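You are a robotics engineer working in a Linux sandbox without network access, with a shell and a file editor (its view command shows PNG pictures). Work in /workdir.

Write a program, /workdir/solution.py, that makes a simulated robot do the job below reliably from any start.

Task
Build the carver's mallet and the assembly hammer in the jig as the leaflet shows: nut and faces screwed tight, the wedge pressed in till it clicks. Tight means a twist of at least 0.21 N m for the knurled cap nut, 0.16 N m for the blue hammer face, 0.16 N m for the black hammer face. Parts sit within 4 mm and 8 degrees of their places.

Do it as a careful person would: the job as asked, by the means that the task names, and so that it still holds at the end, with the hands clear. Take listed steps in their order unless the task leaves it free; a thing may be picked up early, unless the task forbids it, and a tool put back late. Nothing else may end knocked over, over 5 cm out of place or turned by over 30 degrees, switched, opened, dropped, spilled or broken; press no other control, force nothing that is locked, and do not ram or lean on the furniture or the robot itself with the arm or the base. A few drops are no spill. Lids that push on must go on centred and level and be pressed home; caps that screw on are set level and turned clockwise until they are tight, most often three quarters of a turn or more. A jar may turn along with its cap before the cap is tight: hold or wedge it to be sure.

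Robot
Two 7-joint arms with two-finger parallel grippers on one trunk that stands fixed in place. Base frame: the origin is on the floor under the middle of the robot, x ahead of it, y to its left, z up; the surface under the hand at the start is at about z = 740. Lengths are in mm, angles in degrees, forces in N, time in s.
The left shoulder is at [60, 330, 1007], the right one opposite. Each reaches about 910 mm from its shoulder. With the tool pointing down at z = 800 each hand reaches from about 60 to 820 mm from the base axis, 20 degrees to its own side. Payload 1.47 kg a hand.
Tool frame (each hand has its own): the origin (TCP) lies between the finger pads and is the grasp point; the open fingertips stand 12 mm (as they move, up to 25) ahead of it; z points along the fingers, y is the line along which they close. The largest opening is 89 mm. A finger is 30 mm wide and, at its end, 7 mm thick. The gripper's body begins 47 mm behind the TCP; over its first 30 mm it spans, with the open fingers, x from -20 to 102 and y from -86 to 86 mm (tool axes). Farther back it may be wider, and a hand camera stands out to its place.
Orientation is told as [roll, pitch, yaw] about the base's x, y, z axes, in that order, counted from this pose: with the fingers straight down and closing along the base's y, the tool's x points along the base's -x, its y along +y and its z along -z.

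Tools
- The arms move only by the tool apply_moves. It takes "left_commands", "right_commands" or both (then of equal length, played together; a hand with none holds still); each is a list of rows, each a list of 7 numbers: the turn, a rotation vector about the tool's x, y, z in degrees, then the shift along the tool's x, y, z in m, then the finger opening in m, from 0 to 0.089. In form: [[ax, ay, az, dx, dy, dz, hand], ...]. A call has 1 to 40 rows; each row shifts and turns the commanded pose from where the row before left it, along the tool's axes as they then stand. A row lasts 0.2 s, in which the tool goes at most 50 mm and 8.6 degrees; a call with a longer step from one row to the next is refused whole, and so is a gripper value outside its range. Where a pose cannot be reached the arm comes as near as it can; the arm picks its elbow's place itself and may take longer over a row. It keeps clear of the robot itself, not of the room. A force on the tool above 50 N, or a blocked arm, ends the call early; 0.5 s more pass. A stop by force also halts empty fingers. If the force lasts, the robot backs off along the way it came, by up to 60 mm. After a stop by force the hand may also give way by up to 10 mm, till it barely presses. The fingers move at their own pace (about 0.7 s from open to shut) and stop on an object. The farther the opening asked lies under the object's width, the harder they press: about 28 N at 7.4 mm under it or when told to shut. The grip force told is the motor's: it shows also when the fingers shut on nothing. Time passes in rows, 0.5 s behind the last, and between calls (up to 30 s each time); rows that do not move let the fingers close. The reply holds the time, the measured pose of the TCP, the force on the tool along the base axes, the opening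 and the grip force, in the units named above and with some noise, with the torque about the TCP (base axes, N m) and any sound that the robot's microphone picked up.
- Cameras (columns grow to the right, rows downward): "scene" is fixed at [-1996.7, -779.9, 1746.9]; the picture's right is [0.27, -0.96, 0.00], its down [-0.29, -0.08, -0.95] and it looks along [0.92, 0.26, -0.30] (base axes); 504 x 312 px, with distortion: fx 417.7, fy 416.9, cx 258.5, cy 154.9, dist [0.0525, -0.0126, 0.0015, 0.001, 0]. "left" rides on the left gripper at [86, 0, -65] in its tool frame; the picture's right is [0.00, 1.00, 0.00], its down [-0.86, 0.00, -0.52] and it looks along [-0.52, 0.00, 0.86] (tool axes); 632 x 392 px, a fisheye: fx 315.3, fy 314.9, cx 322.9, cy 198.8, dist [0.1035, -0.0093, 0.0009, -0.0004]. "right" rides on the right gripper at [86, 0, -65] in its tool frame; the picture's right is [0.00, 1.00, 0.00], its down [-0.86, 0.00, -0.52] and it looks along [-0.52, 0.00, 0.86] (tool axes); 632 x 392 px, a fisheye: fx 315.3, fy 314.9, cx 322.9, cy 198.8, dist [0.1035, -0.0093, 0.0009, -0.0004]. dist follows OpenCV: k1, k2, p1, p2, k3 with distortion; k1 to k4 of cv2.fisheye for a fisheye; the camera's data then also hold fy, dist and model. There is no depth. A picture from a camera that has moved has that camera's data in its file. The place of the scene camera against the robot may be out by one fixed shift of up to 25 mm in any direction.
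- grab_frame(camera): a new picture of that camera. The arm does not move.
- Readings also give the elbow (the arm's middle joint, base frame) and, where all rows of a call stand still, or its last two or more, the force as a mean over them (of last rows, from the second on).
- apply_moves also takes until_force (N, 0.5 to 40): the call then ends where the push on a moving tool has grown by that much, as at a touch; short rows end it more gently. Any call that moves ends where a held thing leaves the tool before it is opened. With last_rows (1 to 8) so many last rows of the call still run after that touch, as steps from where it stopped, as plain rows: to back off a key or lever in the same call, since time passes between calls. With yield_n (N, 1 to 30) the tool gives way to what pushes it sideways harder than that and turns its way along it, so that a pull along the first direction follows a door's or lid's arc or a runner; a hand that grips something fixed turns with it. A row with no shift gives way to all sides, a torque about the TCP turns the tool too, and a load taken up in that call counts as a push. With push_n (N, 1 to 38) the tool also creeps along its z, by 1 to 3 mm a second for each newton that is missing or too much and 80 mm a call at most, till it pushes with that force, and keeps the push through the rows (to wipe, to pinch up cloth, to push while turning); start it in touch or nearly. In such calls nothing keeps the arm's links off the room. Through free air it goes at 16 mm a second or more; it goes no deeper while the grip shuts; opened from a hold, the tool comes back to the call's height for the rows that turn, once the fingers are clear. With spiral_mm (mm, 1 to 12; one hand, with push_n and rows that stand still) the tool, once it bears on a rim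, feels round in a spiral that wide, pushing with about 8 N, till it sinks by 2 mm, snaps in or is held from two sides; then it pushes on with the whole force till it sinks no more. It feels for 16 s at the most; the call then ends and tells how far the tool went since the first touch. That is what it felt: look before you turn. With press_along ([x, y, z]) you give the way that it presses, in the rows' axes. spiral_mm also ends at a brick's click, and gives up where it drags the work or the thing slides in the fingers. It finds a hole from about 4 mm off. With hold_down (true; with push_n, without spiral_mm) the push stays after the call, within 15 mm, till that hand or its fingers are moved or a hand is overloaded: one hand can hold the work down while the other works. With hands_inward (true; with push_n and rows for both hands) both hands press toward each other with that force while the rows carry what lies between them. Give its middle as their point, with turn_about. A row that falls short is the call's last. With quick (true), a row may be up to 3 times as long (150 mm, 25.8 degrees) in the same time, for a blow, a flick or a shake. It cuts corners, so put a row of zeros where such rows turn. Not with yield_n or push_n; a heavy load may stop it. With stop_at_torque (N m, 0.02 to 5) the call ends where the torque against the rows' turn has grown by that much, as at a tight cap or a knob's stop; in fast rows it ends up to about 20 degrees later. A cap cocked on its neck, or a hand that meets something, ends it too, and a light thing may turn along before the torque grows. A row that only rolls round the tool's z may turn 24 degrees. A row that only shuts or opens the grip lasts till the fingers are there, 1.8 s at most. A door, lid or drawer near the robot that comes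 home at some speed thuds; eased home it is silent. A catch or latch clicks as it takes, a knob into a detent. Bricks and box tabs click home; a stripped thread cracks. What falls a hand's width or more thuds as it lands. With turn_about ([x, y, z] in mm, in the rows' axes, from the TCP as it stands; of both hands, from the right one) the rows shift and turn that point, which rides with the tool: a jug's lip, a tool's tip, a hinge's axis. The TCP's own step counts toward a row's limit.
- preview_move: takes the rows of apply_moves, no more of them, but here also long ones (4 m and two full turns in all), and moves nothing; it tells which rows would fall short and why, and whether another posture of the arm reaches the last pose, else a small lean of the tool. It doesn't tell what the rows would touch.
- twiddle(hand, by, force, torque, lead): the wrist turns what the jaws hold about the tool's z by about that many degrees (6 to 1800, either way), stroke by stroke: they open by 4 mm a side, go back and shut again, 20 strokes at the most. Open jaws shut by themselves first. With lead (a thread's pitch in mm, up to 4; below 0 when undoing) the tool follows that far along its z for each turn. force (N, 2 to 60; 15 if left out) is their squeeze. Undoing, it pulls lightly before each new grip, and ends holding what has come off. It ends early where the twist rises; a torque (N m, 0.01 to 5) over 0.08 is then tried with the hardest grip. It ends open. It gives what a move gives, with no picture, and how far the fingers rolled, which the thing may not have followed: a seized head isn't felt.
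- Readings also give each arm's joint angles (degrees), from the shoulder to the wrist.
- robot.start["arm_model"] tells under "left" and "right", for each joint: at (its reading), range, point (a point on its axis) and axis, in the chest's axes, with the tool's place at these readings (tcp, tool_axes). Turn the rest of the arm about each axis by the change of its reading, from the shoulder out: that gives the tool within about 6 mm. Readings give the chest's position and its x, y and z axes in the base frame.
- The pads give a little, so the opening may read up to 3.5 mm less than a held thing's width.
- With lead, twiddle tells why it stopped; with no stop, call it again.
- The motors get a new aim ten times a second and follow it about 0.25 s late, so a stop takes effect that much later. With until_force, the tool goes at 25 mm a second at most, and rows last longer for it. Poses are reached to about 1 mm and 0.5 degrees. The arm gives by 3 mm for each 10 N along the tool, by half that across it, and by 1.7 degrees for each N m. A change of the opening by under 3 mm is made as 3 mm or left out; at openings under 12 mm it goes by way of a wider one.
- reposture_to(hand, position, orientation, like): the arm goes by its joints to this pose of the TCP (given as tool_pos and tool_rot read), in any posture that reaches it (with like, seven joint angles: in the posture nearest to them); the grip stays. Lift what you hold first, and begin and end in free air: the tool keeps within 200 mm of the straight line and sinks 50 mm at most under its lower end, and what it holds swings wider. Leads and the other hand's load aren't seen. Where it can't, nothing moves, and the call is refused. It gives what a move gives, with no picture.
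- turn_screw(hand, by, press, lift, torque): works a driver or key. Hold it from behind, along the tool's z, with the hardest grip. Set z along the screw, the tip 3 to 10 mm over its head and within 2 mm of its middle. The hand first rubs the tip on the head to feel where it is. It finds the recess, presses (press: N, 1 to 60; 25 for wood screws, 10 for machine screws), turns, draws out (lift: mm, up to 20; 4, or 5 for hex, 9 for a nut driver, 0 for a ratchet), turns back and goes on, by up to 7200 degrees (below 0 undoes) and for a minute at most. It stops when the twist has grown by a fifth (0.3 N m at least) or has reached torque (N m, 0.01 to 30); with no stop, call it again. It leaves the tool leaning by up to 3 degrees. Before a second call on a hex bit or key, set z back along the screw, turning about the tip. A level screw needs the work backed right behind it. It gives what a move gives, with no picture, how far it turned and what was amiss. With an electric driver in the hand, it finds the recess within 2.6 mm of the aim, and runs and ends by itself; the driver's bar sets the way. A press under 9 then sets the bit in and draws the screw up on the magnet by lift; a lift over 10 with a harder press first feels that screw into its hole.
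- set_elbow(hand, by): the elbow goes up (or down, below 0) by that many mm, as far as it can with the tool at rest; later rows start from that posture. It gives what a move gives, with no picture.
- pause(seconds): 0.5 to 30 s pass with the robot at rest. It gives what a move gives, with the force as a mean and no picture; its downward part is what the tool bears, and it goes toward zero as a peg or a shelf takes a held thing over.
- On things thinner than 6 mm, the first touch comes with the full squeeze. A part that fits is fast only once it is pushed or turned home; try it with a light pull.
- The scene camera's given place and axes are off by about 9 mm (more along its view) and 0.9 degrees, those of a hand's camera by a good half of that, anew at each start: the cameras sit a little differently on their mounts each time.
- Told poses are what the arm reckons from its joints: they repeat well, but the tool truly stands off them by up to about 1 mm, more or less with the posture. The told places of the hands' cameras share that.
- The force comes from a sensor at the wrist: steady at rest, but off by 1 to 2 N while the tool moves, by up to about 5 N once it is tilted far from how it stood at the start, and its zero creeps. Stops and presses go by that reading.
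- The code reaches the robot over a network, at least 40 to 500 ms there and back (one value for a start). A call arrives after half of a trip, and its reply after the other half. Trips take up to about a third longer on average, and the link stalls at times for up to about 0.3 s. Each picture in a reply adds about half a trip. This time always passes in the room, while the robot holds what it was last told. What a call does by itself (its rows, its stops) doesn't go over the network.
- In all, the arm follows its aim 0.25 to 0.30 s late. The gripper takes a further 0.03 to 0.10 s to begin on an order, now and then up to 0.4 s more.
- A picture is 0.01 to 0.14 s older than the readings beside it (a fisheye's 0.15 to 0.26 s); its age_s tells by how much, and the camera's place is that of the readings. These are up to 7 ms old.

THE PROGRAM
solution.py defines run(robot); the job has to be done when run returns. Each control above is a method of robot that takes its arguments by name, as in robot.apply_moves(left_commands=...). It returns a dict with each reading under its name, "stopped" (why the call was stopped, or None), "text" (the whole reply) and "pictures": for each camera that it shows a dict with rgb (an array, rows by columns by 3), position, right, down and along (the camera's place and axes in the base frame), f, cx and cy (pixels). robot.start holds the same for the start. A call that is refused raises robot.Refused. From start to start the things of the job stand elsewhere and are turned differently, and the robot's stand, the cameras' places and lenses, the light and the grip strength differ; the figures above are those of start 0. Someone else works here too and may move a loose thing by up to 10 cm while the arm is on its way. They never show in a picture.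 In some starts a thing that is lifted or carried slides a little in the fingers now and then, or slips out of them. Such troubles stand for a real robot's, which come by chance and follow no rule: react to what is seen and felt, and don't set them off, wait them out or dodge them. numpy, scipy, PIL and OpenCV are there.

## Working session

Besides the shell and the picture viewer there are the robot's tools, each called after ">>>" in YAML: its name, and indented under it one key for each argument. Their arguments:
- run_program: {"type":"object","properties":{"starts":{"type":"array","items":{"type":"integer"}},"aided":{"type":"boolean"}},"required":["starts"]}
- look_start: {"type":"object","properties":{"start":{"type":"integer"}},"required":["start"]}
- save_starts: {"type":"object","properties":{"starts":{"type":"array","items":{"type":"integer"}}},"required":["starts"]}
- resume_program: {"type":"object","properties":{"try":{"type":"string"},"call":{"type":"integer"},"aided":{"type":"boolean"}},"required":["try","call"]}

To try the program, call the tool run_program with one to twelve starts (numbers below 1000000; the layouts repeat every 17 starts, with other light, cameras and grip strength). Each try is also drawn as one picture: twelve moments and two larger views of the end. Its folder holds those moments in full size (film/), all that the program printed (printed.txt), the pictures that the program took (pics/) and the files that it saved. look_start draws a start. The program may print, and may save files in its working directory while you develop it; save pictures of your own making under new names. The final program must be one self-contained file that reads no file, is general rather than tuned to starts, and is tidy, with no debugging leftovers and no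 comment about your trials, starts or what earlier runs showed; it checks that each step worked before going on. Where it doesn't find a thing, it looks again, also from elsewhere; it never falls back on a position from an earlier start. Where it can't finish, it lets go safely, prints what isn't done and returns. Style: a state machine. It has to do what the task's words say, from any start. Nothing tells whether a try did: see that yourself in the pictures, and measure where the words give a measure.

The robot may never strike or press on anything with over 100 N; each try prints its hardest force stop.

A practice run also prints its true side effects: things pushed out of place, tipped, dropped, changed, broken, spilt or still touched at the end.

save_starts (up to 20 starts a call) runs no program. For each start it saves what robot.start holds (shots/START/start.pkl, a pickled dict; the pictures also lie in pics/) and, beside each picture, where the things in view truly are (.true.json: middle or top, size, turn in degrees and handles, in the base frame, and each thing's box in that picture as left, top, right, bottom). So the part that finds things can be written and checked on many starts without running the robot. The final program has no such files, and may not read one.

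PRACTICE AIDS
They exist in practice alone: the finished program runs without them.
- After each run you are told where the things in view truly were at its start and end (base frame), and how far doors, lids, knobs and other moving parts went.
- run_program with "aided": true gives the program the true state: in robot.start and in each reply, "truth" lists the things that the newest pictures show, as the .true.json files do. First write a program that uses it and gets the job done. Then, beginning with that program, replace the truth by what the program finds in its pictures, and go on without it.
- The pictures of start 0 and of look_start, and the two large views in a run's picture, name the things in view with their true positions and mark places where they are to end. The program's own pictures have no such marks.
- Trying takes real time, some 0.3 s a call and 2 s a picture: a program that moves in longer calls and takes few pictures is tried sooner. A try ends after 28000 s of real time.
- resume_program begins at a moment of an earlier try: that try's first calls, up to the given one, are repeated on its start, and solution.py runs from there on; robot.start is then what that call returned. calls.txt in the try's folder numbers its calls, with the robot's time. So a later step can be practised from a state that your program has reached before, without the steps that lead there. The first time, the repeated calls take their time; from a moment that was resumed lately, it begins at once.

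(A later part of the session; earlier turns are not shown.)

```bash
cd /workdir && cat src/70_bench.py src/80_job.py
```

```text
# ---------------------------------------------------------------- planning

@dataclass
class Reach:
    """How an arm gets at a part in a pose: with which grip, from which posture, and how wide open.

    stroke: how far the hand can turn the part at one go. short: how far before its seat the hand has to let go.
    helper: how the other arm holds the thing that the part screws onto.
    """
    cost: float
    pose: np.ndarray
    grip: Grip
    posture: np.ndarray
    opening: float
    stroke: float = 0.0
    short: float = 0.0
    helper: "Reach" = None


@dataclass
class Errand:
    """One arm takes a part and brings it to its seat, or to a place on the table that is easier to reach."""
    part: Thing
    arm: Arm
    fetch: Reach
    bring: Reach
    to_seat: bool


class Bench:
    """What is where, and how the arms can move it."""

    HOVER, BACK_OFF = 55.0, 55.0
    FAIR_COST = 13.0
    SEEN = 0.5

    def __init__(self, arms):
        self.arms = arms
        self.table = 740.0
        self.jig = Thing("jig", jig_shape(), WOOD, 1, UPRIGHT, PLATE_TOP)
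        self.leaflet = Thing("leaflet", leaflet_shape(), PAPER, 1, UPRIGHT, 6)
        self.block = Thing("slotted block", block_shape(), WOOD, 2, UPRIGHT, 24)
        self.parts = make_parts(self.jig)
        self.done = []
        self.rests = []
        self.bare = np.zeros((0, 3))
        self.failures = Counter()

    @property
    def to_do(self):
        return [part for part in self.parts if part not in self.done]

    @property
    def missing(self):
        return [part for part in self.to_do if part.pose is None]

    def seat_pose(self, part):
        base = part.seat.base
        return (self.seat_pose(base) if base in self.to_do else base.pose) @ part.seat.pose

    def room(self, without=None, at_its_turn=False):
        """The room without one part: as it is now, or as it will be when that part's turn has come."""
        built = self.to_do[:self.to_do.index(without)] if at_its_turn else ()
        things = [(thing.shape, self.seat_pose(thing) if thing in built else thing.pose)
                  for thing in (self.jig, self.leaflet, self.block, *self.parts) if thing is not without]
        things = [(shape, pose) for shape, pose in things if pose is not None]
        unseen = Shape()
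        unseen.add_box((-300, -500, -100), (175, 500, 20), edges=False)
        if not len(self.bare):
            unseen.add_box((175, -700, 0), (1000, 700, 55), edges=False)
        if self.leaflet.pose is None:
            unseen.add_box((760, -700, 0), (1000, 700, 270), edges=False)
        return Room(self.table, [*things, *self.rests, (unseen, shift(z=self.table))])

    def take_stock(self, views):
        """Checks the places of the loose things against these views, and finds those that have none."""
        chart = Chart(views, self.table, [(part.shape, part.pose) for part in self.done])
        loose = [self.block, *self.to_do]
        for thing in loose:
            if thing.pose is not None:
                near = [view for view in chart.best_views(thing.middle(thing.pose))
                        if length(place(view.pose) - thing.middle(thing.pose)) < 380]
                if len(near) > 1 and thing.refit(near, thing.pose, (3, 2))[1] < self.SEEN:
                    note("gone", thing.name)
                    thing.pose = None
        for thing in (self.jig, self.leaflet, *loose):
            if thing.pose is not None:
                chart.claim(thing.shape, thing.pose)
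        for thing, pose in chart.find([thing for thing in loose if thing.pose is None]).items():
            note("found", thing.name, thing.middle(pose))
            thing.pose = pose
        if not len(self.bare):
            self.bare = chart.mat()

    def lean(self, thing, view):
        """How a seated thing is seen to stand off its place. Only the hammer with its head on stays leaning."""
        if thing.blue_end is None:
            return np.eye(4)
        foot = thing.seat.base.pose
        others = [(part.shape, part.pose) for part in self.done if part.seat.base is self.parts[0]]
        best, support = thing.pose, 0.0
        for way in sorted(itertools.product((0, -2, 2), (0, -2, 2), (0,)), key=length):
            if support < 0.7:
                seed = foot @ turn(way) @ inverse(foot) @ thing.pose
                trial = fit([view], thing.shape, seed, (0.3, 0.3, 0.3, 1, 1, 2), (14, 8, 5, 3, 2), others, foot)
                best, support = max((best, support), trial, key=lambda result: result[1])
        note("lean", thing.middle(best) - thing.middle(thing.pose), rotvec(best @ inverse(thing.pose)), support)
        return best @ inverse(thing.pose) if support > 0.4 else np.eye(4)

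    def reach_on_table(self, arm, part, grip, pose, room):
        found = []
        for alike in part.alike(pose):
            tool = alike @ grip.pose
            if abs(tool[2, 1]) > 0.1 or tool[2, 2] > -0.4:
                continue
            hover = moved(tool, self.HOVER * Z)
            for spare, cost in ((22, 0.0), (10, 1.5)):
                route = arm.route([hover, blend(hover, tool, 0.6), tool], grip.width + spare, room)
                if route:
                    found.append(Reach(route[0] + cost, alike, grip, route[1][0], grip.width + spare))
                    break
        return min(found, key=lambda reach: reach.cost + abs(reach.posture[6]) / 150, default=None)

    def helpers(self, arm, thing, room):
        """The ways in which an arm can hold a seated thing still, the easiest first, with the room they take."""
        found = []
        for grip in thing.holds:
            for alike in thing.alike(self.seat_pose(thing)):
                way_in = [alike @ grip.pose @ shift(z=-back) for back in np.linspace(self.BACK_OFF, 0, 3)]
                route = arm.route(way_in, grip.width + 24, room)
                if route:
                    reach = Reach(route[0] + grip.cost, alike, grip, route[1][0], grip.width + 24)
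                    found.append((reach, arm.sweep(route[1], reach.opening)))
        return sorted(found, key=lambda helper: helper[0].cost)

    def reach_at_seat(self, arm, part, grip, room, helpers):
        seat, opening, found = part.seat, grip.width + 10, []
        if seat.twist:
            choices = [(stroke, 0, 150 / stroke) for stroke in (200, 120, 80, 50)]
        else:
            choices = [(0, short, short / 10) for short in (0, 11, 25, 45, 62) if short <= seat.travel - 8]
        for stroke, short, cost in choices:
            for alike in part.alike(self.seat_pose(part)):
                way_in = [alike @ shift(z=rise) @ grip.pose for rise in np.linspace(seat.travel + 32, short, 4)]
                way_in += [alike @ turn(Z, -angle) @ grip.pose for angle in np.arange(stroke, 0, -20)[::-1]]
                route = arm.route([*way_in, way_in[-1] @ shift(z=-self.BACK_OFF)], opening, room)
                if not route:
                    continue
                total, postures, helper = route[0] + cost + abs(route[1][:, 6].mean()) / 150, route[1], None
                if seat.twist:
                    sweep = arm.sweep(postures, opening)
                    helper = next((reach for reach, balls in helpers(arm.other) if apart(sweep, balls) > 10), None)
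                    if not helper:
                        continue
                    total += helper.cost / 2
                found.append(Reach(total, alike, grip, postures[0], opening, stroke, short, helper))
            if found:
                return min(found, key=lambda reach: reach.cost)
        return None

    def stays_in_reach(self, part):
        room = self.room(part, at_its_turn=True)
        return any(self.reach_on_table(arm, part, grip, part.pose, room) for grip in part.grips for arm in self.arms)

    def spare_places(self, part):
        """Poses on the bare mat, those first that are roomy and near the middle of both arms' reach."""
        gaps = self.room(part).gaps(np.c_[self.bare + 5 * Z, np.zeros(len(self.bare))])
        off_middle = sum(abs(length((self.bare - arm.chain.shoulder)[:, :2]) - 520) for arm in self.arms)
        merit = np.where(gaps > 42, np.minimum(gaps, 65) - 0.1 * off_middle, -np.inf)
        for _ in range(8):
            if np.isfinite(np.max(merit)):
                spot = self.bare[np.argmax(merit)]
                merit[length(self.bare - spot) < 90] = -np.inf
                for yaw in np.arange(0, 360 / part.folds_from_above(part.lies), 45):
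                    yield shift(*spot) @ turn(Z, yaw) @ part.lies

    def errand(self, part):
        """The next errand that gets a part towards its seat."""
        now, later = self.room(part), self.room(part, at_its_turn=True)
        side = np.sign(place(inverse(self.jig.pose) @ self.seat_pose(part) @ shift(z=100))[1])
        holds = sorted(((grip.cost + 1.5 * (arm.side != side) + self.failures[arm, grip], arm, grip)
                        for arm in self.arms for grip in part.grips), key=lambda hold: hold[0])

        def on_table(pose, room):
            return cache(lambda arm, grip: self.reach_on_table(arm, part, grip, pose, room))

        def cheapest(source, target, limit):
            best = None
            for cost, arm, grip in holds:
                fetch = cost < limit - 1 and source(arm, grip)
                bring = fetch and cost + fetch.cost < limit and target(arm, grip)
                if bring and cost + fetch.cost + bring.cost < limit:
                    best, limit = Errand(part, arm, fetch, bring, target is seat), cost + fetch.cost + bring.cost
            return best

        helpers = cache(lambda arm: self.helpers(arm, part.seat.base, later))
        seat = cache(lambda arm, grip: self.reach_at_seat(arm, part, grip, later, helpers))
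        here = on_table(part.pose, now)
        for limit in (self.FAIR_COST, np.inf):
            errand = part is self.to_do[0] and cheapest(here, seat, limit)
            for pose in () if errand else self.spare_places(part):
                errand = errand or (cheapest(on_table(pose, later), seat, limit)
                                    and cheapest(here, on_table(pose, now), np.inf))
            if errand:
                return errand
        raise Setback(f"no hand can bring the {part.name} to its place")


# --------------------------------------------------------------------- job

class Job:
    """The state machine: each state is a method that returns the next one."""

    SURVEY_POSES = ((440, 420, 10), (600, 420, 38), (600, 130, 38), (440, 130, 10))
    JIG_VIEWS = (((0, 55), (40, 55), (-40, 55), (0, 40)), ((100, 0), (70, 15)), ((-100, 0), (-70, 15)))
    PATIENCE = 7

    def __init__(self, robot):
        self.link = Link(robot)
        self.arms = left, right = [Arm(self.link, hand) for hand in HANDS]
        left.other, right.other = right, left
        self.first_views = {arm: [View(arm.camera, robot.start["pictures"][arm.hand]["rgb"], arm.pose, arm.opening)]
                            for arm in self.arms}
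        self.bench = Bench(self.arms)
        self.errand = None
        self.setbacks = 0
        self.doubts = []

    def run(self):
        state = self.survey
        while state:
            try:
                state = state()
            except Setback as setback:
                print(f"Setback: {setback}.")
                self.setbacks += 1
                state = self.recover if self.setbacks < self.PATIENCE + 4 else self.give_up

    # ---- helpers

    def park(self, arm):
        arm.travel(arm.home, self.bench.room())

    def look_from(self, arm, poses):
        """A list with the view from the first of these poses that the arm can take; empty if there is none."""
        room = self.bench.room()
        if arm.asked < arm.WIDE_OPEN and room.clearance(carry_balls(arm.pose, hand_balls(arm.WIDE_OPEN)))[0] > 5:
            arm.grip(arm.WIDE_OPEN)
        for pose in poses:
            route = arm.route([pose], arm.WIDE_OPEN, room)
            if route and room.clearance(arm.sweep(route[1], arm.WIDE_OPEN)) > 15:
                self.park(arm.other)
                arm.travel(route[1][0], room)
                return [arm.look(arm.WIDE_OPEN)]
        return []

    def look_at(self, arm, point, distance, choices):
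        """Like look_from; the choices are (yaw against the way from the shoulder, tilt)."""
        ahead = heading(point - arm.chain.shoulder)
        return self.look_from(arm, [arm.facing(point, distance, ahead + yaw, tilt) for yaw, tilt in choices])

    def scan(self, arm):
        """Views of the arm's half of the table, from other places after each setback."""
        aside = turn(Z, 137 * self.setbacks)[:3, 0] * 50 * bool(self.setbacks)
        poses = [moved(aimed(0, tilt), aside + (x, y * arm.side, self.bench.table + 300))
                 for x, y, tilt in self.SURVEY_POSES]
        return [view for pose in poses for view in self.look_from(arm, [pose, moved(pose, 50 * Z)])]

    def holds_part(self):
        arm, width = self.errand.arm, self.errand.fetch.grip.width
        return arm.asked < width and -6 < arm.opening - width < 6

    def check_hold(self):
        if not self.holds_part():
            raise Setback(f"the {self.errand.part.name} is not in the fingers")

    def sight_load(self):
        """Sees how the part lies in the fingers; returns whether it is still fit to go in."""
        arm, part, grip = self.errand.arm, self.errand.part, self.errand.fetch.grip
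        view = arm.look()
        self.check_hold()
        pads, believed = arm.pose @ shift(*grip.point), arm.pose @ arm.load_pose
        best, support = believed, 0.0
        for x, z, pitch in sorted(itertools.product((0, -5, 5), (0, -5, 5), (0, -10, 10)), key=length):
            if support < 0.68:
                seed = pads @ nudge((x, 0, z, 0, pitch, 0)) @ inverse(pads) @ believed
                trial = fit([view], part.shape, seed, (2, 0.3, 2, 0.5, 3, 0.5), (10, 6, 4, 3, 2), frame=pads)
                best, support = max((best, support), trial, key=lambda result: result[1])
        slide = inverse(pads) @ best @ inverse(believed) @ pads
        note("in hand", place(slide), rotvec(slide), support)
        if support > 0.5 and (length(place(slide)) > 2.5 or length(rotvec(slide)) > 3.5):
            note("SLID")
            arm.load_pose = inverse(arm.pose) @ best
        return True

    def depth(self):
        """Where the part in the hand is against its seat."""
        arm, part = self.errand.arm, self.errand.part
        return place(inverse(self.errand.bring.pose) @ arm.pose @ arm.load_pose)

    # ---- states

    def survey(self):
        """Finds the jig, sets each camera right by it, and finds all the rest."""
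        bench, views, jigs = self.bench, {}, {}
        for arm in self.arms:
            views[arm] = self.scan(arm)
            chart = Chart(views[arm], bench.table)
            if bench.leaflet.pose is None:
                bench.leaflet.pose = chart.leaflet(bench.leaflet)
            bench.jig.pose = chart.jig(bench.jig)
            if bench.jig.pose is None:
                raise Setback("the jig is not in sight")
            for choices in self.JIG_VIEWS:
                views[arm] += self.look_at(arm, place(bench.jig.pose), 250, choices)
            views[arm] += self.first_views.pop(arm, [])
            jigs[arm], support = calibrate(views[arm], bench.jig.shape, bench.jig.pose)
            note("calibrated", arm.hand, place(jigs[arm]), rotvec(jigs[arm]), support, arm.camera.correction)
            if support < 0.7:
                arm.camera.correction *= 0
                raise Setback(f"the {arm.hand} camera does not make out the jig")
        bench.jig.pose = blend(*jigs.values(), 0.5)
        bench.table = bench.jig.pose[2, 3]
        for arm in self.arms:
            arm.offset = place(jigs[arm]) - place(bench.jig.pose)
            for view in views[arm]:
                view.tool = moved(view.tool, -arm.offset)
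        bench.take_stock(sum(views.values(), []))
        bench.rests = [(rest_shape(), shift(*place(part.pose)[:2], bench.table) @ turn(Z, heading(part.pose[:3, 2])))
                       for part in bench.parts[:2] if part.pose is not None]
        return self.choose

    def search(self):
        """Looks for missing parts: under the hand that had the last errand, then all over the table."""
        def outlooks():
            arm = self.errand.arm if self.errand else self.arms[1]
            if self.errand:
                below = np.r_[place(arm.pose)[:2], self.bench.table]
                yield [view for yaw in (-50, 50) for view in self.look_at(
                    arm, below, 280, [(share * yaw, tilt) for share in (1, 0.4, 2, 3) for tilt in (20, 40, 0)])]
            yield self.scan(arm)
            yield self.scan(arm.other)

        views = []
        for more in outlooks():
            views += more
            if views:
                self.bench.take_stock(views)
            if not self.bench.missing:
                return self.choose
        raise Setback(f"the {self.bench.missing[0].name} is not in sight")

    def choose(self):
        """Plans the next errand. A part that the growing tools would wall in is moved out first."""
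        bench = self.bench
        if not bench.to_do:
            return self.finish
        if bench.missing:
            return self.search
        walled_in = [part for part in bench.to_do if not bench.stays_in_reach(part)]
        self.errand = bench.errand((walled_in or bench.to_do)[0])
        return self.approach

    def approach(self):
        arm, part, fetch = self.errand.arm, self.errand.part, self.errand.fetch
        self.park(arm.other)
        arm.travel(fetch.posture, self.bench.room())
        pose, support = part.refit([arm.look(fetch.opening)], part.pose, (8, 5, 3, 2))
        note("seen", place(pose) - place(part.pose), support)
        part.pose = pose if support > self.bench.SEEN else None
        if part.pose is None:
            raise Setback(f"the {part.name} is not where it was")
        return self.take

    def take(self):
        arm, part, fetch = self.errand.arm, self.errand.part, self.errand.fetch
        pose, part.pose = part.turned_like(part.pose, fetch.pose), None
        tool = pose @ fetch.grip.pose
        arm.go_in(Z)
        if arm.glide(moved(tool, 45 * Z), tool, speed=25, until_force=6):
            if length(place(arm.pose) - place(tool)) > 3:
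                raise Setback(f"the fingers met something on the way to the {part.name}")
            arm.glide(moved(arm.pose, 1.5 * Z))
        arm.grip(fetch.grip.width - 10)
        self.check_hold()
        off_pads = place(inverse(arm.pose) @ tool) * (1, 0, 1)
        arm.load, arm.load_pose = part, moved(inverse(fetch.grip.pose), off_pads)
        arm.back_out()
        self.check_hold()
        return self.bring

    def bring(self):
        arm, bring = self.errand.arm, self.errand.bring
        arm.travel(bring.posture, self.bench.room())
        if not self.sight_load() and self.errand.to_seat:
            raise Setback(f"the {self.errand.part.name} has slid in the fingers")
        return self.put_down if not self.errand.to_seat else self.steady if bring.helper else self.insert

    def put_down(self):
        arm, part, bring = self.errand.arm, self.errand.part, self.errand.bring
        tool = bring.pose @ inverse(arm.load_pose)
        arm.go_in(Z)
        arm.glide(moved(tool, 40 * Z), moved(tool, -1.5 * Z), speed=25, until_force=3)
        self.check_hold()
        arm.grip(bring.opening)
        arm.load, part.pose = None, bring.pose
        arm.back_out()
        return self.choose if self.setbacks < self.PATIENCE else self.give_up

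    def steady(self):
        """The other hand holds the thing that the part screws onto."""
        arm, base, hold = self.errand.arm.other, self.errand.part.seat.base, self.errand.bring.helper
        arm.travel(hold.posture, self.bench.room())
        view, tool = arm.look(hold.opening), hold.pose @ hold.grip.pose
        found = self.bench.lean(base, view) @ tool
        arm.go_in(-tool[:3, 2])
        if arm.glide(found @ shift(z=-45), found, speed=25, until_force=6):
            raise Setback(f"the fingers met something on the way to the {base.name}")
        arm.grip(hold.grip.width - 10)
        if abs(arm.opening - hold.grip.width) > 5:
            raise Setback(f"the {base.name} is not in the fingers")
        arm.glide(tool, speed=25, until_force=8)
        note("look", arm.look() and "")
        return self.insert

    def insert(self):
        """Feels the part into its seat, or onto the start of its thread."""
        arm, part, bring = self.errand.arm, self.errand.part, self.errand.bring

        def tool(x, y, rise):
            return bring.pose @ shift(x, y, rise) @ inverse(arm.load_pose)

        deep_enough = part.seat.travel - 1 if part.seat.twist else bring.short + 4
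        start = (0, 0, part.seat.travel + 8)
        arm.go_in(bring.pose[:3, 2])
        for attempt in range(9):
            arm.glide(tool(*start))
            arm.glide(tool(*start[:2], bring.short or -6), speed=25, until_force=8, yield_n=2)
            self.check_hold()
            x, y, rise = self.depth()
            note("left to go", self.depth())
            if rise < deep_enough:
                return self.screw if part.seat.twist else self.let_go
            start = (x, y, rise + 3) if attempt < 2 else carry(turn(Z, 60 * attempt), (1.8, 0, rise + 3))
        self.bench.failures[arm, bring.grip] += 1
        raise Setback(f"the {part.name} does not go in")

    def screw(self):
        """Turns the part clockwise: in long strokes till the twist rises, then with care till it is tight."""
        part, bring = self.errand.part, self.errand.bring
        spanner, tight, stiff = Spanner(self.errand.arm, bring), part.seat.twist, 0
        spanner.swing(bring.stroke - 5, push=2.0)
        if not spanner.has_caught():
            raise Setback(f"the thread of the {part.name} has not caught")
        while spanner.turned < 3600 and stiff < 4:
            idle = spanner.regrip()
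            self.check_hold()
            if spanner.swing(bring.stroke - 5, push=1.0, stop_at_torque=0.16) or spanner.twist - idle > 0.16:
                twist = spanner.tighten(1.5 * tight)
                if twist > 1.15 * tight:
                    return self.let_go
                stiff += twist > 0.6 * tight
        self.doubts.append(f"the {part.name} may not be tight")
        return self.let_go

    def let_go(self):
        arm, part, bring = self.errand.arm, self.errand.part, self.errand.bring
        arm.grip(bring.opening)
        arm.load, arm.way_out, part.pose = None, None, self.bench.seat_pose(part)
        self.bench.done.append(part)
        self.setbacks = 0
        arm.glide(arm.pose @ shift(z=-self.bench.BACK_OFF))
        note("look", arm.look() and "")
        if bring.helper:
            arm.other.grip(bring.helper.opening)
            arm.other.back_out()
            note("look", arm.other.look() and "")
        return self.press if part.seat.clicks else self.choose

    def press(self):
        """Pushes the wedge home with the shut fingertips."""
        arm, part = self.errand.arm, self.errand.part
        top = carry(part.pose, np.max(part.shape.corners()[:, 2]) * Z)
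        tool = shift(*top) @ aimed(0, 0) @ shift(z=-fingertip(0))
        arm.travel(arm.route([moved(tool, 50 * Z)], 0, self.bench.room())[1][0], self.bench.room())
        arm.grip(0)
        arm.go_in(Z)
        arm.glide(moved(tool, 20 * Z), moved(tool, -3 * Z), speed=25, until_force=3)
        note("touch", place(arm.pose) - place(tool))
        arm.glide(moved(arm.pose, -20 * Z), speed=5, until_force=32)
        note("pressed", place(arm.pose) - place(tool))
        arm.back_out()
        return self.choose

    def recover(self):
        """Frees the hands after a setback. A part that is still held goes back to where it came from."""
        if not len(self.bench.bare):
            return self.survey if self.setbacks < self.PATIENCE else self.give_up
        for arm in self.arms:
            if arm.load and not self.holds_part():
                arm.load = None
            if arm.way_out and not arm.load and arm.opening < arm.asked + 15:
                arm.grip(arm.asked + 20)
            arm.back_out()
        if any(arm.load for arm in self.arms):
            self.park(self.errand.arm.other)
            self.errand = replace(self.errand, bring=self.errand.fetch, to_seat=False)
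            return self.bring
        return self.choose if self.setbacks < self.PATIENCE else self.give_up

    def give_up(self):
        print("Not done:", ", ".join(part.name for part in self.bench.to_do))

    def finish(self):
        for arm in self.arms:
            self.park(arm)


def run(robot):
    Job(robot).run()
```

```bash
cd /workdir && cat dev.py mk.py t3.py tplan.py lg.sh sm.sh ed.py; cat src/60_things.py
```

```text
# ---- development harness
import pickle, base64, time, traceback, zlib
np.set_printoptions(precision=2, suppress=True, linewidth=200)
LOGF = None; CALLS = [0]; VIEWS = []; STATES = {}; JOB = []
def note(*a):
    if LOGF: print('   #', *[round(float(x), 3) if isinstance(x, (float, np.floating)) else x for x in a], file=LOGF, flush=True)
def all_things(b): return (b.jig, b.leaflet, b.block, *b.parts)
def flat(r): return r and {**vars(r), 'grip': vars(r.grip), 'helper': flat(r.helper)}
def unflat(d): return d and Reach(**{**d, 'grip': Grip(**d['grip']), 'helper': unflat(d['helper'])})
def snap(job):
    b = job.bench
    return dict(poses={t.name: t.pose for t in all_things(b)}, done=[p.name for p in b.done], rests=[p for s, p in b.rests], bare=b.bare.astype(np.float16), table=b.table,
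                arms=[(a.camera.correction, a.offset, a.asked, a.load and a.load.name, a.load_pose) for a in job.arms],
                errand=job.errand and (job.errand.part.name, job.errand.arm.hand, None, flat(job.errand.fetch), flat(job.errand.bring), job.errand.to_seat))
def restore(job, s):
    b = job.bench; by = {t.name: t for t in all_things(b)}
    for k, p in s['poses'].items(): by[k].pose = p
    b.done = [by[k] for k in s['done']]; b.rests = [(rest_shape(), p) for p in s['rests']]; b.bare = s['bare'].astype(float); b.table = s['table']
    if len(b.bare): b.bare[:, 2] = b.table
    for a, (c, o, k, l, lp) in zip(job.arms, s['arms']): a.camera.correction, a.offset, a.asked, a.load, a.load_pose = c, o, k, by.get(l), lp
    if s.get('errand') and s.get('state') != 'choose':
        p, h, g, f, br, ts = s['errand']; job.errand = Errand(by[p], job.arms[HANDS.index(h)], unflat(f), unflat(br), ts)
class Spy:
    def __init__(s, robot): s.robot = robot; s.start = robot.start; s.Refused = robot.Refused; s.last = robot.start
    def __getattr__(s, name):
        def f(**k):
            CALLS[0] += 1
            try: r = getattr(s.robot, name)(**k)
            except s.Refused as e: CALLS[0] -= 1; print(CALLS[0], name, 'REFUSED', e, np.round(k.get('like', 0)), file=LOGF, flush=True); raise
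            h = k.get('hand') or k.get('camera') or next((x for x in HANDS if x + '_commands' in k), None) or s.__dict__.get('h', 'left'); s.h = h
            if name == 'grab_frame':
                a = JOB[0].arms[HANDS.index(h)]
                VIEWS.append(dict(call=CALLS[0], hand=h, rgb=r['pictures'][h]['rgb'], tool=a.pose, opening=a.opening, truth=r.get('truth'), state=snap(JOB[0]), tag=s.__dict__.get('tag')))
                print(CALLS[0], 'pic', h, 'view', len(VIEWS) - 1, file=LOGF, flush=True); return r
            known = tuple(x + ':' for x in r)
            extra = [l for l in r['text'].split('\n') if not l.startswith(('time', 'left_', 'right_', 'chest', 'left joints', 'right joints'))]
            if name == 'preview_move': print(CALLS[0], 'preview', r['text'][:400].replace('\n', ' '), file=LOGF, flush=True); return r
            if name == 'reposture_to' or len(k.get(h + '_commands', '')) > 3: extra.insert(0, 'q %s' % np.round(r[h + '_joint angles']).astype(int))
            rows = k.get(h + '_commands')
            print(CALLS[0], r['time'], name[:5], h[0], len(rows) if rows else '', {a: b for a, b in k.items() if 'comm' not in a and a not in ('hand', 'position', 'orientation', 'like', 'seconds', 'turn_about', 'press_along')} or '',
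                  r[h + '_tool_pos'], 'F', r[h + '_contact_force'], 'M', r[h + '_moment'], 'o', r[h + '_opening'], r[h + '_grasp_force'], ' '.join(extra)[:400], file=LOGF, flush=True)
            return r
        return f
def run(robot):
    global LOGF
    LOGF = open('log.txt', 'w'); spy = Spy(robot)
    if RESUME:
        start, state = pickle.loads(zlib.decompress(base64.b64decode(RESUME)))
        for p in start['pictures'].values(): p['rgb'] = np.zeros((392, 632, 3), np.uint8)
        spy.start = start
    first = {**spy.start, 'pictures': {h: {k: v for k, v in spy.start['pictures'][h].items() if k != 'rgb'} for h in HANDS}}
    job = Job(spy); JOB[:] = [job]
    def traced(name, f):
        def g():
            e = job.errand; spy.tag = (name, e and e.part.name)
            print('==', name, '' if name in ('choose', 'survey') or not e else '%s %s tilt %.0f' % (e.part.name, e.arm.hand, angle_between(e.fetch.grip.pose[:3, 2], -Z)), 'after call', CALLS[0], 'cpu %.0f' % time.process_time(), file=LOGF, flush=True)
            STATES.setdefault(CALLS[0], {**snap(job), 'state': name})
            if name == 'choose':
                if STOP and STOP in [p.name for p in job.bench.done]: return None
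            try: return f()
            except Setback as s: note('SETBACK', s); raise
        return g
    src = list(vars(Job))
    for name in src[src.index('survey'):]:
        if callable(getattr(job, name)) and not name.startswith('_') and getattr(Job, name).__code__.co_argcount == 1 and name not in ('check_hold',): setattr(job, name, traced(name, getattr(job, name)))
    if RESUME:
        restore(job, state); job.arms[0].link.reply = robot.start; job.survey = getattr(job, state.get('state', 'choose')); CALLS[0] = CALL0
    try: job.run()
    except Exception: traceback.print_exc(file=LOGF); print('EXC', traceback.format_exc()[-200:])
    finally: LOGF.flush(); pickle.dump((first, STATES, VIEWS), open('dump.pkl', 'wb'))
# mk.py [--stop part] [--resume rundir call] [--with extra.py]  -> dev build of solution.py
import sys,glob,pickle,base64,zlib
a=sys.argv[1:];stop=a[a.index('--stop')+1] if '--stop' in a else None;res=None;c0=0
if '--resume' in a:
    i=a.index('--resume');first,states,_=pickle.load(open(f'runs/{a[i+1]}/dump.pkl','rb'));c0=int(a[i+2])
    first.pop('truth',None);res=base64.b64encode(zlib.compress(pickle.dumps((first,states[c0])))).decode()
s=''.join(open(f).read() for f in sorted(glob.glob('src/*.py')))+open('dev.py').read()+f'STOP={stop!r}\nCALL0={c0}\nRESUME={res!r}\n'
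if '--with' in a:s+=open(a[a.index('--with')+1]).read()
compile(s,'solution.py','exec');open('solution.py','w').write(s)
exec(open('dv.py').read());exec(open('dev.py').read().split('class Spy')[0].replace('def note','def note_'))
def job_at(run,call,**q):
    first,ST,VV=pickle.load(open(f'runs/{run}/dump.pkl','rb'));del VV
    for p in first['pictures'].values(): p['rgb']=np.zeros((392,632,3),np.uint8)
    class R: start=first
    j=Job(R);restore(j,ST[call]);j.link.reply=dict(first)
    for a in j.arms:
        j.link.reply[a.hand+'_joint angles']=q.get(a.hand,a.home);j.link.reply[a.hand+'_opening']=a.asked+10*bool(a.load)
    return j
exec(open('sv.py').read());exec(open('mock.py').read())
import sys,os
LAY=pickle.load(open('layouts.pkl','rb'))
def setup(n):
    link=Link(Mock(n));arms=[Arm(link,h) for h in HANDS];arms[0].other,arms[1].other=arms[::-1]
    b=Bench(arms)
    for t in (b.jig,b.leaflet,b.block,*b.parts):t.pose=LAY[n][t.name]
    b.rests=[(rest_shape(),shift(*place(p.pose)[:2],740)@turn(Z,heading(p.pose[:3,2]))) for p in b.parts[:2]]
    J=place(b.jig.pose);b.bare=np.array([(x,y,740) for x in np.arange(J[0]-200,900,20) for y in np.arange(J[1]-560,J[1]+560,20)])
    return link,arms,b
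if __name__=='__main__':
  for n in map(int,sys.argv[1:]):
    link,arms,b=setup(n);o=[];t0=time.time()
    for p in b.parts[2:]:
        if not b.stays_in_reach(p):
            try:e=b.errand(p);p.pose=e.bring.pose;o.append('STAGE %s %s%d %s'%(p.name,e.arm.hand,angle_between(e.fetch.grip.pose[:3,2],-Z)+.5,place(p.pose)))
            except Setback:o.append('**STAGE FAIL '+p.name)
    for p in b.parts:
        for k in range(3):
            t1=time.time()
            try:e=b.errand(p)
            except Setback as s:o.append('**'+p.name+' FAIL**');break
            o.append('%s:%s%d/%.0f%s%s%s'%(p.name.split()[-1 if 'ring' not in p.name else 0][:4],e.arm.hand[0],angle_between(e.fetch.grip.pose[:3,2],-Z)+.5,e.fetch.cost+e.bring.cost,'s%d h%d/%.0f'%(e.bring.stroke,angle_between(e.bring.helper.grip.pose[:3,2],-Z)+.5,e.bring.helper.cost) if e.bring.stroke else '-%d'%e.bring.short if e.bring.short else '','' if e.to_seat else ' RELAY','(%.0fs)'%(time.time()-t1) if time.time()-t1>3 else ''))
            p.pose=e.bring.pose
            if e.to_seat:break
        p.pose=p.seat.base.pose@p.seat.pose;b.done.append(p)
    print(n,'%.0fs'%(time.time()-t0),' '.join(x for x in o if re.search(os.environ.get('F','.'),x)))
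#!/bin/bash
# lg.sh rundir from-regex [to-regex] [width]
sed -n "/$2/,/${3:-ZZZZ}/p" runs/$1/log.txt | sed -E "s/stops so far: [0-9]+, the hardest at [0-9]+ N//; s/\((left|right) hand\): the force on the tool changed by as much as was asked.*/FORCE/; s/; the commanded pose.*//; s/'//g; s/ +/ /g; s/until_force/uf/; s/stopped in row/STOP/" | cut -c1-${4:-170}
#!/bin/bash
# one line per errand
awk '/^== approach/{printf "\n%s %s %s %s:", $3,$4,$5,$(NF-5)} /^   #/{sub(/^   # /,""); gsub(/ +/," "); printf " | %s", $0} /REFUSED/{printf " REF"} /sound|heard/{printf " SOUND"}' runs/$1/log.txt | cut -c1-${2:-330}; echo
def sub(f,*pairs):
    s=open(f).read()
    for a,b in pairs:
        if isinstance(a,tuple): i=s.index(a[0]);j=s.index(a[1],i);s=s[:i]+b+s[j:]
        else:
            assert a in s,(f,a);s=s.replace(a,b)
    open(f,'w').write(s)
# -------------------------------------------------------- things of the job

@dataclass(eq=False)
class Grip:
    """A way to hold a part: the tool's pose in the part's frame, and the point of the pads that bears."""
    pose: np.ndarray
    width: float
    point: np.ndarray
    cost: float


def pinch(width, height, depth, tilt, cost=0.0, yaw=0.0, lying=False):
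    """Pads on the part's axis at that height, with the fingertips reaching that deep towards the table."""
    lean = tilt - 90 * np.sign(tilt) if lying else tilt
    inset = depth / (abs(np.sin(np.radians(lean))) + np.cos(np.radians(lean)))
    point = np.array([-np.sign(lean) * max(15 - inset, 0), 0, fingertip(width) - inset])
    return Grip(shift(z=height) @ aimed(yaw, tilt) @ shift(*-point), width, point, cost)


@dataclass(eq=False)
class Seat:
    """A part's place on another thing, the length of its way in, and the twist that makes it tight."""
    base: "Thing"
    pose: np.ndarray
    travel: float
    twist: float = 0.0
    clicks: bool = False


@dataclass(eq=False)
class Thing:
    """Something on the table.

    tint: its brightness, redness and blueness against the mat, then how far each may stray.
    folds: in how many turns about its z it looks the same.
    lies: its pose over the point of the table where it lies.
    level: the height of its outline as seen from above.
    grips, holds: the ways to carry it, and to keep it still in its seat.
    """
    name: str
    shape: Shape
    tint: tuple
    folds: int
    lies: np.ndarray
    level: float
    seat: Seat = None
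    grips: list = None
    holds: list = None
    blue_end: np.ndarray = None
    pose: np.ndarray = None

    def middle(self, pose):
        corners = self.shape.corners()
        return carry(pose, (corners.min(axis=0) + corners.max(axis=0)) / 2)

    def folds_from_above(self, pose):
        return self.folds if abs(pose[2, 2]) > 0.9 else 1

    def alike(self, pose):
        return [pose @ turn(Z, 360 * k / self.folds) for k in range(self.folds)]

    def turned_like(self, pose, model):
        """Of the poses that come to the same as the first, the one nearest to the model."""
        between = inverse(pose) @ model
        angle = heading((between[0, 0] + between[1, 1], between[1, 0] - between[0, 1]))
        return pose @ turn(Z, angle if self.folds == ROUND else round(angle * self.folds / 360) * 360 / self.folds)

    def refit(self, views, pose, reaches):
        """Fits the thing where it lies."""
        doubt = (5, 5, 0, 0, 0, 0 if self.folds_from_above(pose) == ROUND else 10)
        return fit(views, self.shape, pose, doubt, reaches, frame=shift(*self.middle(pose)))

    def right_way_round(self, views, pose):
        if self.blue_end is None:
            return True
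        ends = carry(pose, [self.blue_end, self.blue_end * (1, -1, 1)])
        blueness = sum(sample(view.tints, view.pixels(ends))[..., 2].mean(axis=1) for view in views)
        return blueness[0] > blueness[1]


ROUND = 24
UPRIGHT = np.eye(4)
METAL = None
MAT = (0.0, 0.0, 0.0, 0.70, 0.07, 0.08)
PAPER = (0.85, 0.20, 0.15, 0.40, 0.12, 0.15)
WOOD = (0.40, 0.43, -0.25, 0.30, 0.12, 0.15)
BLACK = (-0.55, 0.24, 0.15, 0.35, 0.10, 0.10)
BLUE = (0.0, -0.22, 0.66, 0.35, 0.18, 0.22)
BROWN = (-0.30, 0.47, -0.02, 0.30, 0.14, 0.13)
CREAM = (0.60, 0.31, -0.08, 0.30, 0.10, 0.12)
ORANGE = (0.14, 0.61, -0.42, 0.33, 0.13, 0.21)
RED = (-0.12, 0.95, -0.05, 0.35, 0.30, 0.18)
YELLOW = (0.40, 0.38, -0.58, 0.30, 0.10, 0.20)

# Name, height, radius at the top and at the bottom, tint.
RINGS = (("brass cone", 14, 21.5, 14.3, METAL), ("brown ring", 12, 23.5, 23.5, BROWN),
         ("cream ring", 18, 25, 25, CREAM), ("red ring", 10, 26, 26, RED), ("yellow ring", 18, 27, 27, YELLOW),
         ("black ring", 10, 28, 28, BLACK), ("orange ring", 16, 29, 29, ORANGE), ("brass disc", 8, 25.3, 25.3, METAL))
# How far the tool leans when it threads a part on, and how unwelcome that is: at 45 degrees the spindle
# passes between the gripper and its camera.
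LEANS = ((45, 0.0), (38, 1.5), (55, 3.0), (25, 9.0), (0, 9.0))


def lying(height, middle):
    return shift(-middle, 0, height) @ turn(Y, 90)


def make_parts(jig):
    """The parts in the order of the leaflet."""
    def handle_grips(width, height):
        return [pinch(width, height, 13, tilt, cost, lying=True)
                for tilt, cost in ((-55, 0.0), (-65, 0.5), (-45, 2.0), (-75, 2.0), (-90, 3.0), (90, 4.0))]

    mallet = Thing("mallet handle", mallet_handle_shape(), ORANGE, ROUND, lying(30, MALLET_END / 2), 32,
                   Seat(jig, shift(*MALLET_SOCKET, PLATE_TOP), SOCKET_TOP - PLATE_TOP), handle_grips(27, 94),
                   [pinch(28, 78, 13, -tilt, (90 - tilt) / 30, lying=True) for tilt in (90, 75, 60)])
    hammer = Thing("hammer handle", hammer_handle_shape(), BROWN, 2, lying(27, HAMMER_END / 2), 32,
                   Seat(jig, shift(*HAMMER_SOCKET, PLATE_TOP), SOCKET_TOP - PLATE_TOP), handle_grips(26.5, 115))
    parts, level = [mallet, hammer], MALLET_SHOULDER
    for name, height, top, bottom, tint in RINGS:
        bore = 10.4 if name == "brass disc" else 9.6
        shape = ring_shape(height, (top, top), (bottom, bottom), (bore, bore), rounding=0.0 if tint is METAL else 1.0)
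        hold = height / 2 if top == bottom else height - 2
        grips = [pinch(2 * top, hold, hold - 1.5, tilt, cost) for tilt, cost in LEANS]
        seat = Seat(mallet, shift(z=level), MALLET_END - level)
        parts.append(Thing(name, shape, tint, ROUND, UPRIGHT, height, seat, grips))
        level += height
    nut = Thing("cap nut", nut_shape(), METAL, ROUND, UPRIGHT, 12,
                Seat(mallet, shift(z=level), MALLET_END - level, twist=0.21),
                [pinch(31.6, 8, 5, tilt, cost) for tilt, cost in ((0, 0.0), (25, 1.0), (45, 2.0))])
    collar = Thing("collar", ring_shape(12, (13.6, 18.9), (11.7, 16.7), (9.1, 12.5), 2.8), METAL, 2, UPRIGHT, 12,
                   Seat(hammer, shift(z=HAMMER_SHOULDER), HAMMER_END - HAMMER_SHOULDER),
                   [pinch(width, 10, 8.5, tilt, cost + extra, yaw)
                    for width, yaw, extra in ((27.2, 90, 0.0), (37.8, 0, 1.0)) for tilt, cost in LEANS])
    head = Thing("hammer head", head_shape(), CREAM, 1, UPRIGHT, 32,
                 Seat(hammer, shift(z=HAMMER_SHOULDER + 12), HAMMER_END - HAMMER_SHOULDER - 12),
                 [pinch(50.5, HEAD_AXIS, 16, tilt, tilt / 30, yaw) for yaw in (90, -90) for tilt in (0, 25, 45)],
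                 [pinch(50.5, HEAD_AXIS, 16, tilt, abs(tilt) / 15, yaw)
                  for yaw in (90, -90) for tilt in (0, -25, -45, 25, 45)],
                 blue_end=np.array([(x, y, 43) for x in (-9, 0, 9) for y in (-35, -38)]))
    wedge = Thing("wedge", wedge_shape(), RED, 2, lying(7, 16.5), 10,
                  Seat(hammer, shift(z=HAMMER_END - BLADE), BLADE, clicks=True),
                  [pinch(31.8, height, 5.5, tilt, cost, lying=True)
                   for height, tilt, cost in ((31, -45, 0.0), (29, -35, 1.0), (34.5, -60, 1.5), (34.5, 90, 3.0))])
    for (width, along, yaw), tilt in itertools.product(((31.8, 9.5, 0), (31.8, 9.5, 180), (33, 0, 90), (33, 0, -90)), (30, 55)):
        grip = pinch(width, 7, 5.5, tilt, 14.0 + (along == 0), yaw)
        wedge.grips.append(replace(grip, pose=inverse(wedge.lies) @ shift(along) @ grip.pose))
    parts += [nut, collar, head, wedge]
    for name, tint, end in (("black face", BLACK, 1), ("blue face", BLUE, -1)):
        seat = Seat(head, shift(0, end * HEAD_END, HEAD_AXIS) @ turn(X, -90 * end), STUD_END - HEAD_END, twist=0.16)
        grips = [pinch(45.8, 13, 10, tilt, cost) for tilt, cost in ((0, 0.0), (25, 8.0), (45, 12.0))]
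        parts.append(Thing(name, face_shape(), tint, ROUND, UPRIGHT, 18, seat, grips))
    return parts
```

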